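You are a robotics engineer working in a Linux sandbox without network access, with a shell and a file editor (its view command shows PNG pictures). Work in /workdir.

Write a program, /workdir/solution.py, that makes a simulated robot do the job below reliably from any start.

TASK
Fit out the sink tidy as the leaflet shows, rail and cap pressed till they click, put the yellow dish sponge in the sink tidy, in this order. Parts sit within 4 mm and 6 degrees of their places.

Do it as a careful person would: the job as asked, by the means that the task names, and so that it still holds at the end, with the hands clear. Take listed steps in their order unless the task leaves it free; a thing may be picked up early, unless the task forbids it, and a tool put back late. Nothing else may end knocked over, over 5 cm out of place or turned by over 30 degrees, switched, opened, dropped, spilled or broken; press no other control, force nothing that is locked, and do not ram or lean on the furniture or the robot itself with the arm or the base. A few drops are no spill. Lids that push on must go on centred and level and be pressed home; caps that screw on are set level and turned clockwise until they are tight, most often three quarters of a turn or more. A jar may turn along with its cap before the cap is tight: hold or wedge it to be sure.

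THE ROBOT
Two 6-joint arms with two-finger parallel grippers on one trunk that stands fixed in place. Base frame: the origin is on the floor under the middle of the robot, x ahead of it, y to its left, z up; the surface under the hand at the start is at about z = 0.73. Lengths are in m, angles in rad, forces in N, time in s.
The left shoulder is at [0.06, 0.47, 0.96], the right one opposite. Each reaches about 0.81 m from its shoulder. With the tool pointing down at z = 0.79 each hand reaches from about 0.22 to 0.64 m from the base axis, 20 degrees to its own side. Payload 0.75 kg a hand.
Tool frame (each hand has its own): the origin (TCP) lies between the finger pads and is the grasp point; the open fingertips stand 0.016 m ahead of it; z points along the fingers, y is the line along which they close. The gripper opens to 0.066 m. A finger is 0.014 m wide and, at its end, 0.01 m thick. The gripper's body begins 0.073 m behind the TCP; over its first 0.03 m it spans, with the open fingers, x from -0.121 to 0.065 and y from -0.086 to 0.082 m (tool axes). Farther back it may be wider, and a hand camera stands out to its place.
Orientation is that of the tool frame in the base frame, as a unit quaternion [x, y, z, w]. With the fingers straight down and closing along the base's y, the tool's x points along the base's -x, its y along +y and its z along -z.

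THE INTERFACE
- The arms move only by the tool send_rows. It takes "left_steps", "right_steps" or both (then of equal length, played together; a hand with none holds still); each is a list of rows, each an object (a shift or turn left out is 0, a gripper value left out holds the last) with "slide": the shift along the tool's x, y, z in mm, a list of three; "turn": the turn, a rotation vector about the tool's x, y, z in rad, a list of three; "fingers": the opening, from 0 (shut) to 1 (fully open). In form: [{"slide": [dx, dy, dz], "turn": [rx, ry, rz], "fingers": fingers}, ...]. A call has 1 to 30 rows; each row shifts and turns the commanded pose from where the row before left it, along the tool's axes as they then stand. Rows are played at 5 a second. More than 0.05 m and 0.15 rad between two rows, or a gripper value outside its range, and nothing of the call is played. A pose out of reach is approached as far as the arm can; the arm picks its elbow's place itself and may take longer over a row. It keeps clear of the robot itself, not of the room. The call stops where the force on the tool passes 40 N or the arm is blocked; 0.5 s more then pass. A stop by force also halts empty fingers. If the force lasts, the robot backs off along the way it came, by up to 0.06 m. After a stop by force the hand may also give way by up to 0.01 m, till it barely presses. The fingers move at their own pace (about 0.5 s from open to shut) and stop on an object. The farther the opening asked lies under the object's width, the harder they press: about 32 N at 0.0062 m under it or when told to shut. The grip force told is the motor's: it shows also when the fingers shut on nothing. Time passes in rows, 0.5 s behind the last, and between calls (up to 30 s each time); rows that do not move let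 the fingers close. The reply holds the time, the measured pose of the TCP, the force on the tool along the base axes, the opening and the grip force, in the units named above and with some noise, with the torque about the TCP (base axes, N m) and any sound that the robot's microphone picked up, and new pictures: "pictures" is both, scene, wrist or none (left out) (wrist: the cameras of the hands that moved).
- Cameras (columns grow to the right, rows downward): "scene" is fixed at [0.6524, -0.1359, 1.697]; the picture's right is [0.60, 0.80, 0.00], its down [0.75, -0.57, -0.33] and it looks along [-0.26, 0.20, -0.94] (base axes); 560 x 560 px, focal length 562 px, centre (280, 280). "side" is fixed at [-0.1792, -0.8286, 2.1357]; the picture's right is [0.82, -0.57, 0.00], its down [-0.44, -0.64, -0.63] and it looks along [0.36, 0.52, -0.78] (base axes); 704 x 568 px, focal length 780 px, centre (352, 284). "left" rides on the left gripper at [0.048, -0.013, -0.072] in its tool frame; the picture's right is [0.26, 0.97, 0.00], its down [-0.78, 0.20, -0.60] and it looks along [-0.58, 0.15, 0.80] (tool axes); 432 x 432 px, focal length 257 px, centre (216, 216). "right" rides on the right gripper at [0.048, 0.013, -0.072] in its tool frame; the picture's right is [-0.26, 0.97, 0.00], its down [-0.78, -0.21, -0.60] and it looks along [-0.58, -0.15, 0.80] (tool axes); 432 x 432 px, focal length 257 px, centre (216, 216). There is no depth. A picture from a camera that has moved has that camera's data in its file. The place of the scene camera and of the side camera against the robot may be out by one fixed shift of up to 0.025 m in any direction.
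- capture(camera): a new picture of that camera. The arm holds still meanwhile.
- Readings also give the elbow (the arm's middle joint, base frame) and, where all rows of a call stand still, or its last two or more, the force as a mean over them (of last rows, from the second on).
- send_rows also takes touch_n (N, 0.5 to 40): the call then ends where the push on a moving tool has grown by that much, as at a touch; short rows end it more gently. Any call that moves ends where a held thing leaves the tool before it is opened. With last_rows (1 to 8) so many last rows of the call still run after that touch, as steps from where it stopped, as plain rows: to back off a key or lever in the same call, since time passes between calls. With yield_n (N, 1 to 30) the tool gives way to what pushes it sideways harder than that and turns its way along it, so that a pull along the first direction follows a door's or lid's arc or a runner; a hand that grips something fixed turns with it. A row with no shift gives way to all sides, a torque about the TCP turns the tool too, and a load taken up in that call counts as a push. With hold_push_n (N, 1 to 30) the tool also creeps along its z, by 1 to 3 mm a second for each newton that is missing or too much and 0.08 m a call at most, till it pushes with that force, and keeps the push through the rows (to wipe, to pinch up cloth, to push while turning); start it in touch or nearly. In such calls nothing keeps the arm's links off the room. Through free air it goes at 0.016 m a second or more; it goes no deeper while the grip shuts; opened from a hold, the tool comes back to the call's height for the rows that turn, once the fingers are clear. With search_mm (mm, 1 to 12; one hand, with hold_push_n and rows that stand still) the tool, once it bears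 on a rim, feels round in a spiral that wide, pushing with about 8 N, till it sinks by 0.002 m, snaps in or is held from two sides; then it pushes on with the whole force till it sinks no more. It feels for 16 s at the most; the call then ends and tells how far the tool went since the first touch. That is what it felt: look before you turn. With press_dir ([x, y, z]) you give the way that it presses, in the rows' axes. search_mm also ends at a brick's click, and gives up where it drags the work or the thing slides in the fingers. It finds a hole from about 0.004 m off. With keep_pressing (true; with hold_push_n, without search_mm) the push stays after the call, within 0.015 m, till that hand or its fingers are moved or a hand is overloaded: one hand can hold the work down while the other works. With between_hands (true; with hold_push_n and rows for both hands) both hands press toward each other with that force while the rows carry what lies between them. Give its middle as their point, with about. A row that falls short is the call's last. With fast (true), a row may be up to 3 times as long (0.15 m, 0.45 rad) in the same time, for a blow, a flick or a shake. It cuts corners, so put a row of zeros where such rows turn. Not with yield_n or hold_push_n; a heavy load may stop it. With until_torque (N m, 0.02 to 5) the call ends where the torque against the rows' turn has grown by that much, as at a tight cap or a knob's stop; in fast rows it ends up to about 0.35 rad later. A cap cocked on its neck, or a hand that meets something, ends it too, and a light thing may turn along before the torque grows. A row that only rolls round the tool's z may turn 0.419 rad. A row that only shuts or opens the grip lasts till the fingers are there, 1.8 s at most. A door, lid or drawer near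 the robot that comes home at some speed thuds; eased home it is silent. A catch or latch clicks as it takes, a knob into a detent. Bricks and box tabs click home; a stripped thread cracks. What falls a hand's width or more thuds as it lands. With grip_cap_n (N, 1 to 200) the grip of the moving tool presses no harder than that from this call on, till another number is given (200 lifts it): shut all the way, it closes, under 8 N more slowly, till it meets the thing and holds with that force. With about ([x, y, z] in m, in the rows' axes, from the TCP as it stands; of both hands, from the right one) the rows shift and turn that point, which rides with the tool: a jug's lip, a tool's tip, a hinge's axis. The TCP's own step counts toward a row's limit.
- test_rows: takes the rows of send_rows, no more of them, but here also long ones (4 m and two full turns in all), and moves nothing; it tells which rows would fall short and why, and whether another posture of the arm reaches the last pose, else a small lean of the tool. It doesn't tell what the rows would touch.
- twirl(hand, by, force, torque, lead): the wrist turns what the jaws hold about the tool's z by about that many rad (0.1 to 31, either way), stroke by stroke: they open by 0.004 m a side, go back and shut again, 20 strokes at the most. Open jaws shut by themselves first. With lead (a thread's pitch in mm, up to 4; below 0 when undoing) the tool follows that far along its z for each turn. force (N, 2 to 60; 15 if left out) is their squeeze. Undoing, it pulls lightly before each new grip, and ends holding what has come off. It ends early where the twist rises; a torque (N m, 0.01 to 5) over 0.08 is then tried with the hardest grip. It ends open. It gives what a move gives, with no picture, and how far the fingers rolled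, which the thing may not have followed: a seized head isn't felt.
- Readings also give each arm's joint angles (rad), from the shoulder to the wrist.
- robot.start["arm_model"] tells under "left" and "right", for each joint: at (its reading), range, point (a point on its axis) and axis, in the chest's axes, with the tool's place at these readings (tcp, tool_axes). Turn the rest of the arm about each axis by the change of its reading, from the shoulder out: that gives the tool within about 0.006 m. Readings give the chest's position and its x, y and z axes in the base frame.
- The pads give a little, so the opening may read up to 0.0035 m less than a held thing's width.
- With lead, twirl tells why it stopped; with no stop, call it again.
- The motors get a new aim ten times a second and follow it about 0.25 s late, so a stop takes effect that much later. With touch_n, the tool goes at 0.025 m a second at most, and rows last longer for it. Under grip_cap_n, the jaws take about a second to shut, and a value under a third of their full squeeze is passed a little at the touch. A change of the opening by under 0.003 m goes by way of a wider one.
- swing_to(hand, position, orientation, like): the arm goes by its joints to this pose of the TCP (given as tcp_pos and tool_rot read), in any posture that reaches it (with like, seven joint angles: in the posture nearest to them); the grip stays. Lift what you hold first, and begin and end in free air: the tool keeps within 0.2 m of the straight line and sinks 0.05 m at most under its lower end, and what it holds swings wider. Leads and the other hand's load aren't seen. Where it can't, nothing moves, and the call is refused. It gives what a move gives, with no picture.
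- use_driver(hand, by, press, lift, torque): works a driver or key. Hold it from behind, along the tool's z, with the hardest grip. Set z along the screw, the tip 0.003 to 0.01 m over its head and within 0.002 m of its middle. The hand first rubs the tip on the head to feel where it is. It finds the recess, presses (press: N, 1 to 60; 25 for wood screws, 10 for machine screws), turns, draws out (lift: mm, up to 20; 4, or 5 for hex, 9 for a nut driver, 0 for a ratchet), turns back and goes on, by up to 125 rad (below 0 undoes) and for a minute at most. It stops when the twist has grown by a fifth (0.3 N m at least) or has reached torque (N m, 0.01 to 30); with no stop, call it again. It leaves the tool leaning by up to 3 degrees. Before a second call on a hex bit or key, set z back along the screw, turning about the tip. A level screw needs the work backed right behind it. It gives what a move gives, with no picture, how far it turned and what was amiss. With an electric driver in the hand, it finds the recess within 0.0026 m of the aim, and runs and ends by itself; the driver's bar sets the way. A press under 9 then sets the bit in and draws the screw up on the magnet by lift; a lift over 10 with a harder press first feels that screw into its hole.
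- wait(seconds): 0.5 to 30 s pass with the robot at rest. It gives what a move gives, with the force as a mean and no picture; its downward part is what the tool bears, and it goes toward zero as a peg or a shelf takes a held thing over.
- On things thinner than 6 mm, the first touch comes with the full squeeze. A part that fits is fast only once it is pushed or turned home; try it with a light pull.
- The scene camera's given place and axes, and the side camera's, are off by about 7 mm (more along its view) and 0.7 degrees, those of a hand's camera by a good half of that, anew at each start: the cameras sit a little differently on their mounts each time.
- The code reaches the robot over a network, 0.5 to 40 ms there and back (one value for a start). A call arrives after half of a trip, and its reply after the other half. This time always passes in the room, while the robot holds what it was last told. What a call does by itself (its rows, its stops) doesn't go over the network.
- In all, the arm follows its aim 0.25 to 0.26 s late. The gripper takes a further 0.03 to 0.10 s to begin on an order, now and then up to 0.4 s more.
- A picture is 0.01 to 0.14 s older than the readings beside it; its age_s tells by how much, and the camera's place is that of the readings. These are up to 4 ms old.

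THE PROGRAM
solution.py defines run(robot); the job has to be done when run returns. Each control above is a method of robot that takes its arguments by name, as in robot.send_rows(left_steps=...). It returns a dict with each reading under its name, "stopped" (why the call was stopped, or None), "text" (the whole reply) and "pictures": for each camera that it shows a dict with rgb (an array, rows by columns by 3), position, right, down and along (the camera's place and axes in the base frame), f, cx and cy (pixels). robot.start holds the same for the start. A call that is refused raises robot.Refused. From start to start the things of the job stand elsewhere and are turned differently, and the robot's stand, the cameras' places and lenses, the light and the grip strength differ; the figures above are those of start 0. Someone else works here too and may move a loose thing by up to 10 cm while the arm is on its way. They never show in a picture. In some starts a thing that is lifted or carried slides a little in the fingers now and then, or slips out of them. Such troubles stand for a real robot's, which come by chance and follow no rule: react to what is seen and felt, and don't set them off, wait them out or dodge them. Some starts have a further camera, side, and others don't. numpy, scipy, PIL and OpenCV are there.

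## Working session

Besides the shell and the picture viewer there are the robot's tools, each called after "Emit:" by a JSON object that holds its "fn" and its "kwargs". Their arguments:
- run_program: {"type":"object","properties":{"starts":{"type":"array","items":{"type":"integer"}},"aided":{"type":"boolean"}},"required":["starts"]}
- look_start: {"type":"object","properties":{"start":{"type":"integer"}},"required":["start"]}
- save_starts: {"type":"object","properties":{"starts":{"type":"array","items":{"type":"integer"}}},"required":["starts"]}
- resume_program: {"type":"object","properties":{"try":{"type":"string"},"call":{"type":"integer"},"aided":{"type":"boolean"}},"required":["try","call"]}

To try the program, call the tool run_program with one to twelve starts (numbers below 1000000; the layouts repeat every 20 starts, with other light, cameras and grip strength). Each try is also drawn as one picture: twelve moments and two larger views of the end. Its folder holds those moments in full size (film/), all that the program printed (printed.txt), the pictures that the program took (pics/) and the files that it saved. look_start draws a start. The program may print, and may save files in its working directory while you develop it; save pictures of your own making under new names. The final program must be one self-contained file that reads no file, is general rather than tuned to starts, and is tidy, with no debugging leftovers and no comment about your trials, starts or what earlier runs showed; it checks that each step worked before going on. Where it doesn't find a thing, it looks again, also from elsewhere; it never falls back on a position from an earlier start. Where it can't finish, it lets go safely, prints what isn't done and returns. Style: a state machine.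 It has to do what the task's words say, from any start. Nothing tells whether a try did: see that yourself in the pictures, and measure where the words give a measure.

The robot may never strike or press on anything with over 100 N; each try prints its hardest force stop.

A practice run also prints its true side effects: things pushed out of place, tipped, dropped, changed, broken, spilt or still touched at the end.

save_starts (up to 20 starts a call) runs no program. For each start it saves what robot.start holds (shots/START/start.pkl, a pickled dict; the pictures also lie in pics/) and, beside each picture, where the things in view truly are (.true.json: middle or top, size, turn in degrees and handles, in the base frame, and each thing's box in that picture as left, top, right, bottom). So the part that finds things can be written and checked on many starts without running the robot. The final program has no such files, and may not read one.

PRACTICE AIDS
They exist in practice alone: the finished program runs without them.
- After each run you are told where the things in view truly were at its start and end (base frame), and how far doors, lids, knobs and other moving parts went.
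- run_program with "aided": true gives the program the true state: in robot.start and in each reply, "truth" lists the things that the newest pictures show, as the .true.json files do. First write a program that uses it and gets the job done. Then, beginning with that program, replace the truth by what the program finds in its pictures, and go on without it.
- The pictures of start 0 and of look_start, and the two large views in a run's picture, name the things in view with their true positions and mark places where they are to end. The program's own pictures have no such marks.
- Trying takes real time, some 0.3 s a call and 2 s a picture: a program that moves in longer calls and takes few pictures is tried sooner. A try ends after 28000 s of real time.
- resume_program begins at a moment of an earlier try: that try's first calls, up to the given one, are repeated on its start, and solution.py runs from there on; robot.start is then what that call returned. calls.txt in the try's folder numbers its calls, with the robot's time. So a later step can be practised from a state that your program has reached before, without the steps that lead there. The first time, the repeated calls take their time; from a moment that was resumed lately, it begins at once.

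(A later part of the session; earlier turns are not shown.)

View /workdir/runs/036_start149/film.png

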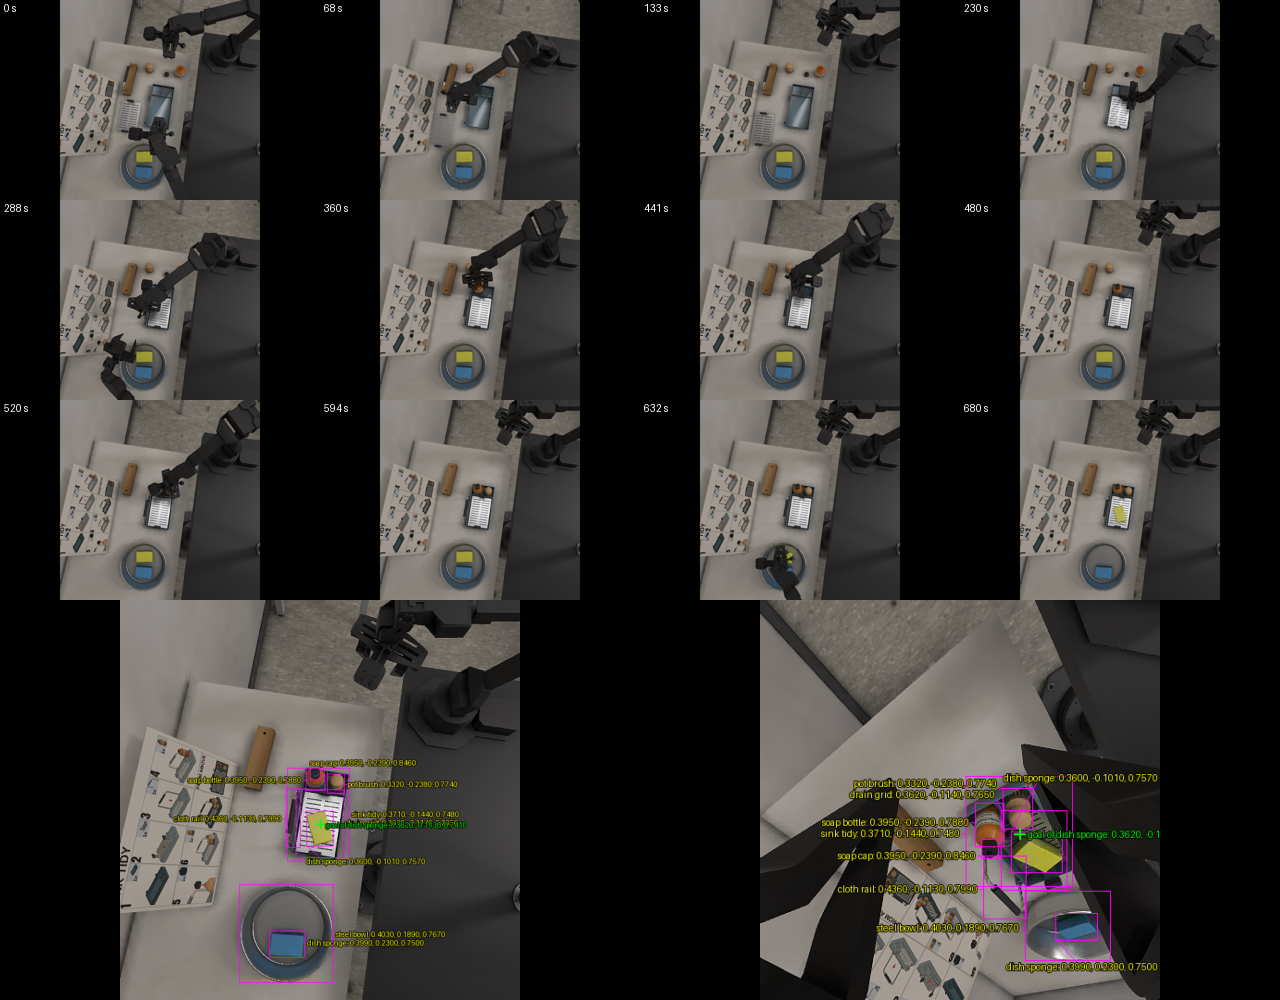

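View /workdir/runs/036_start152/film.png

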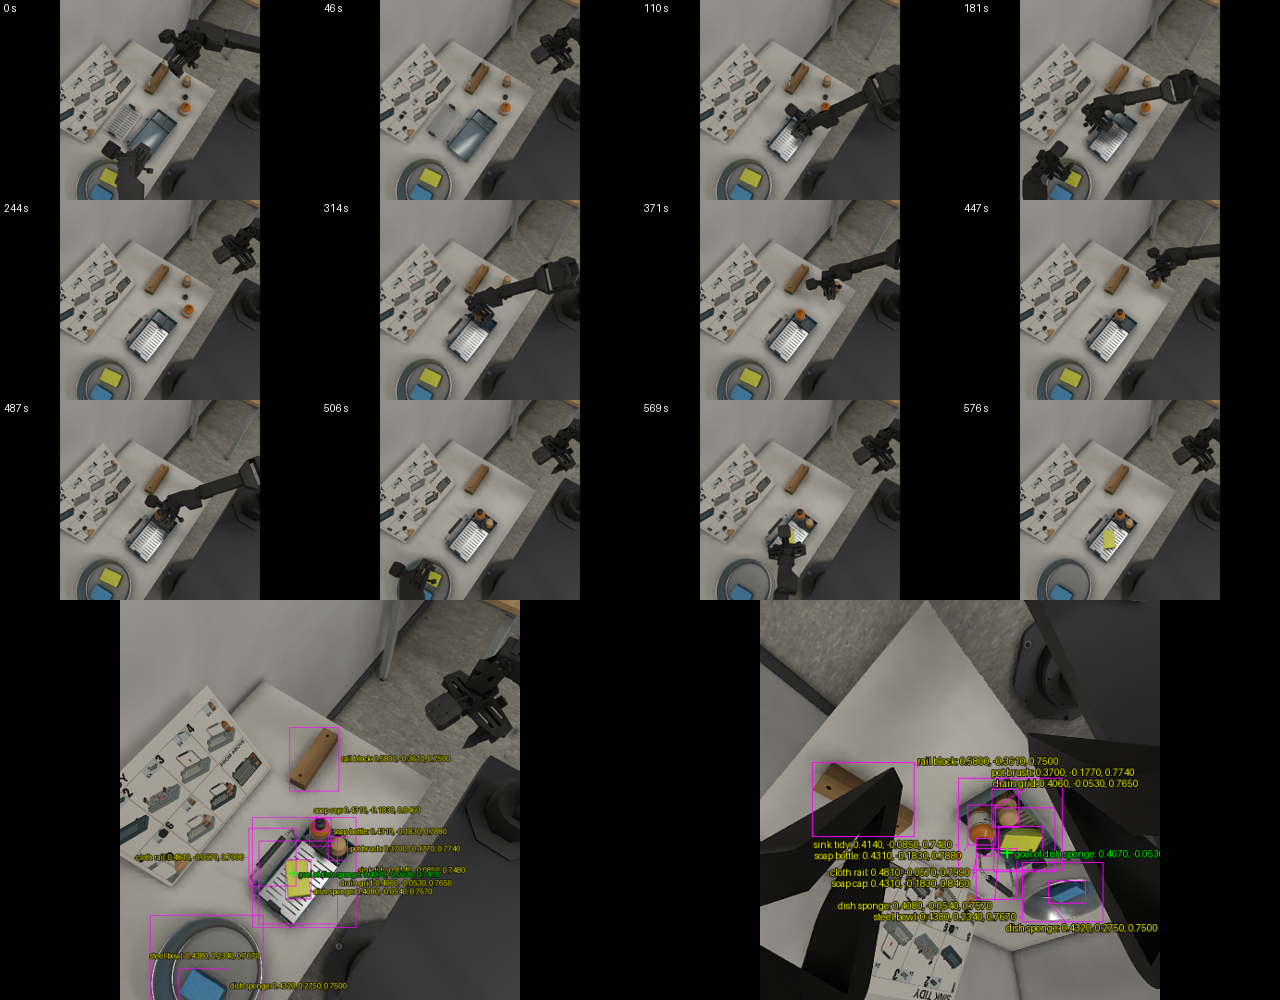

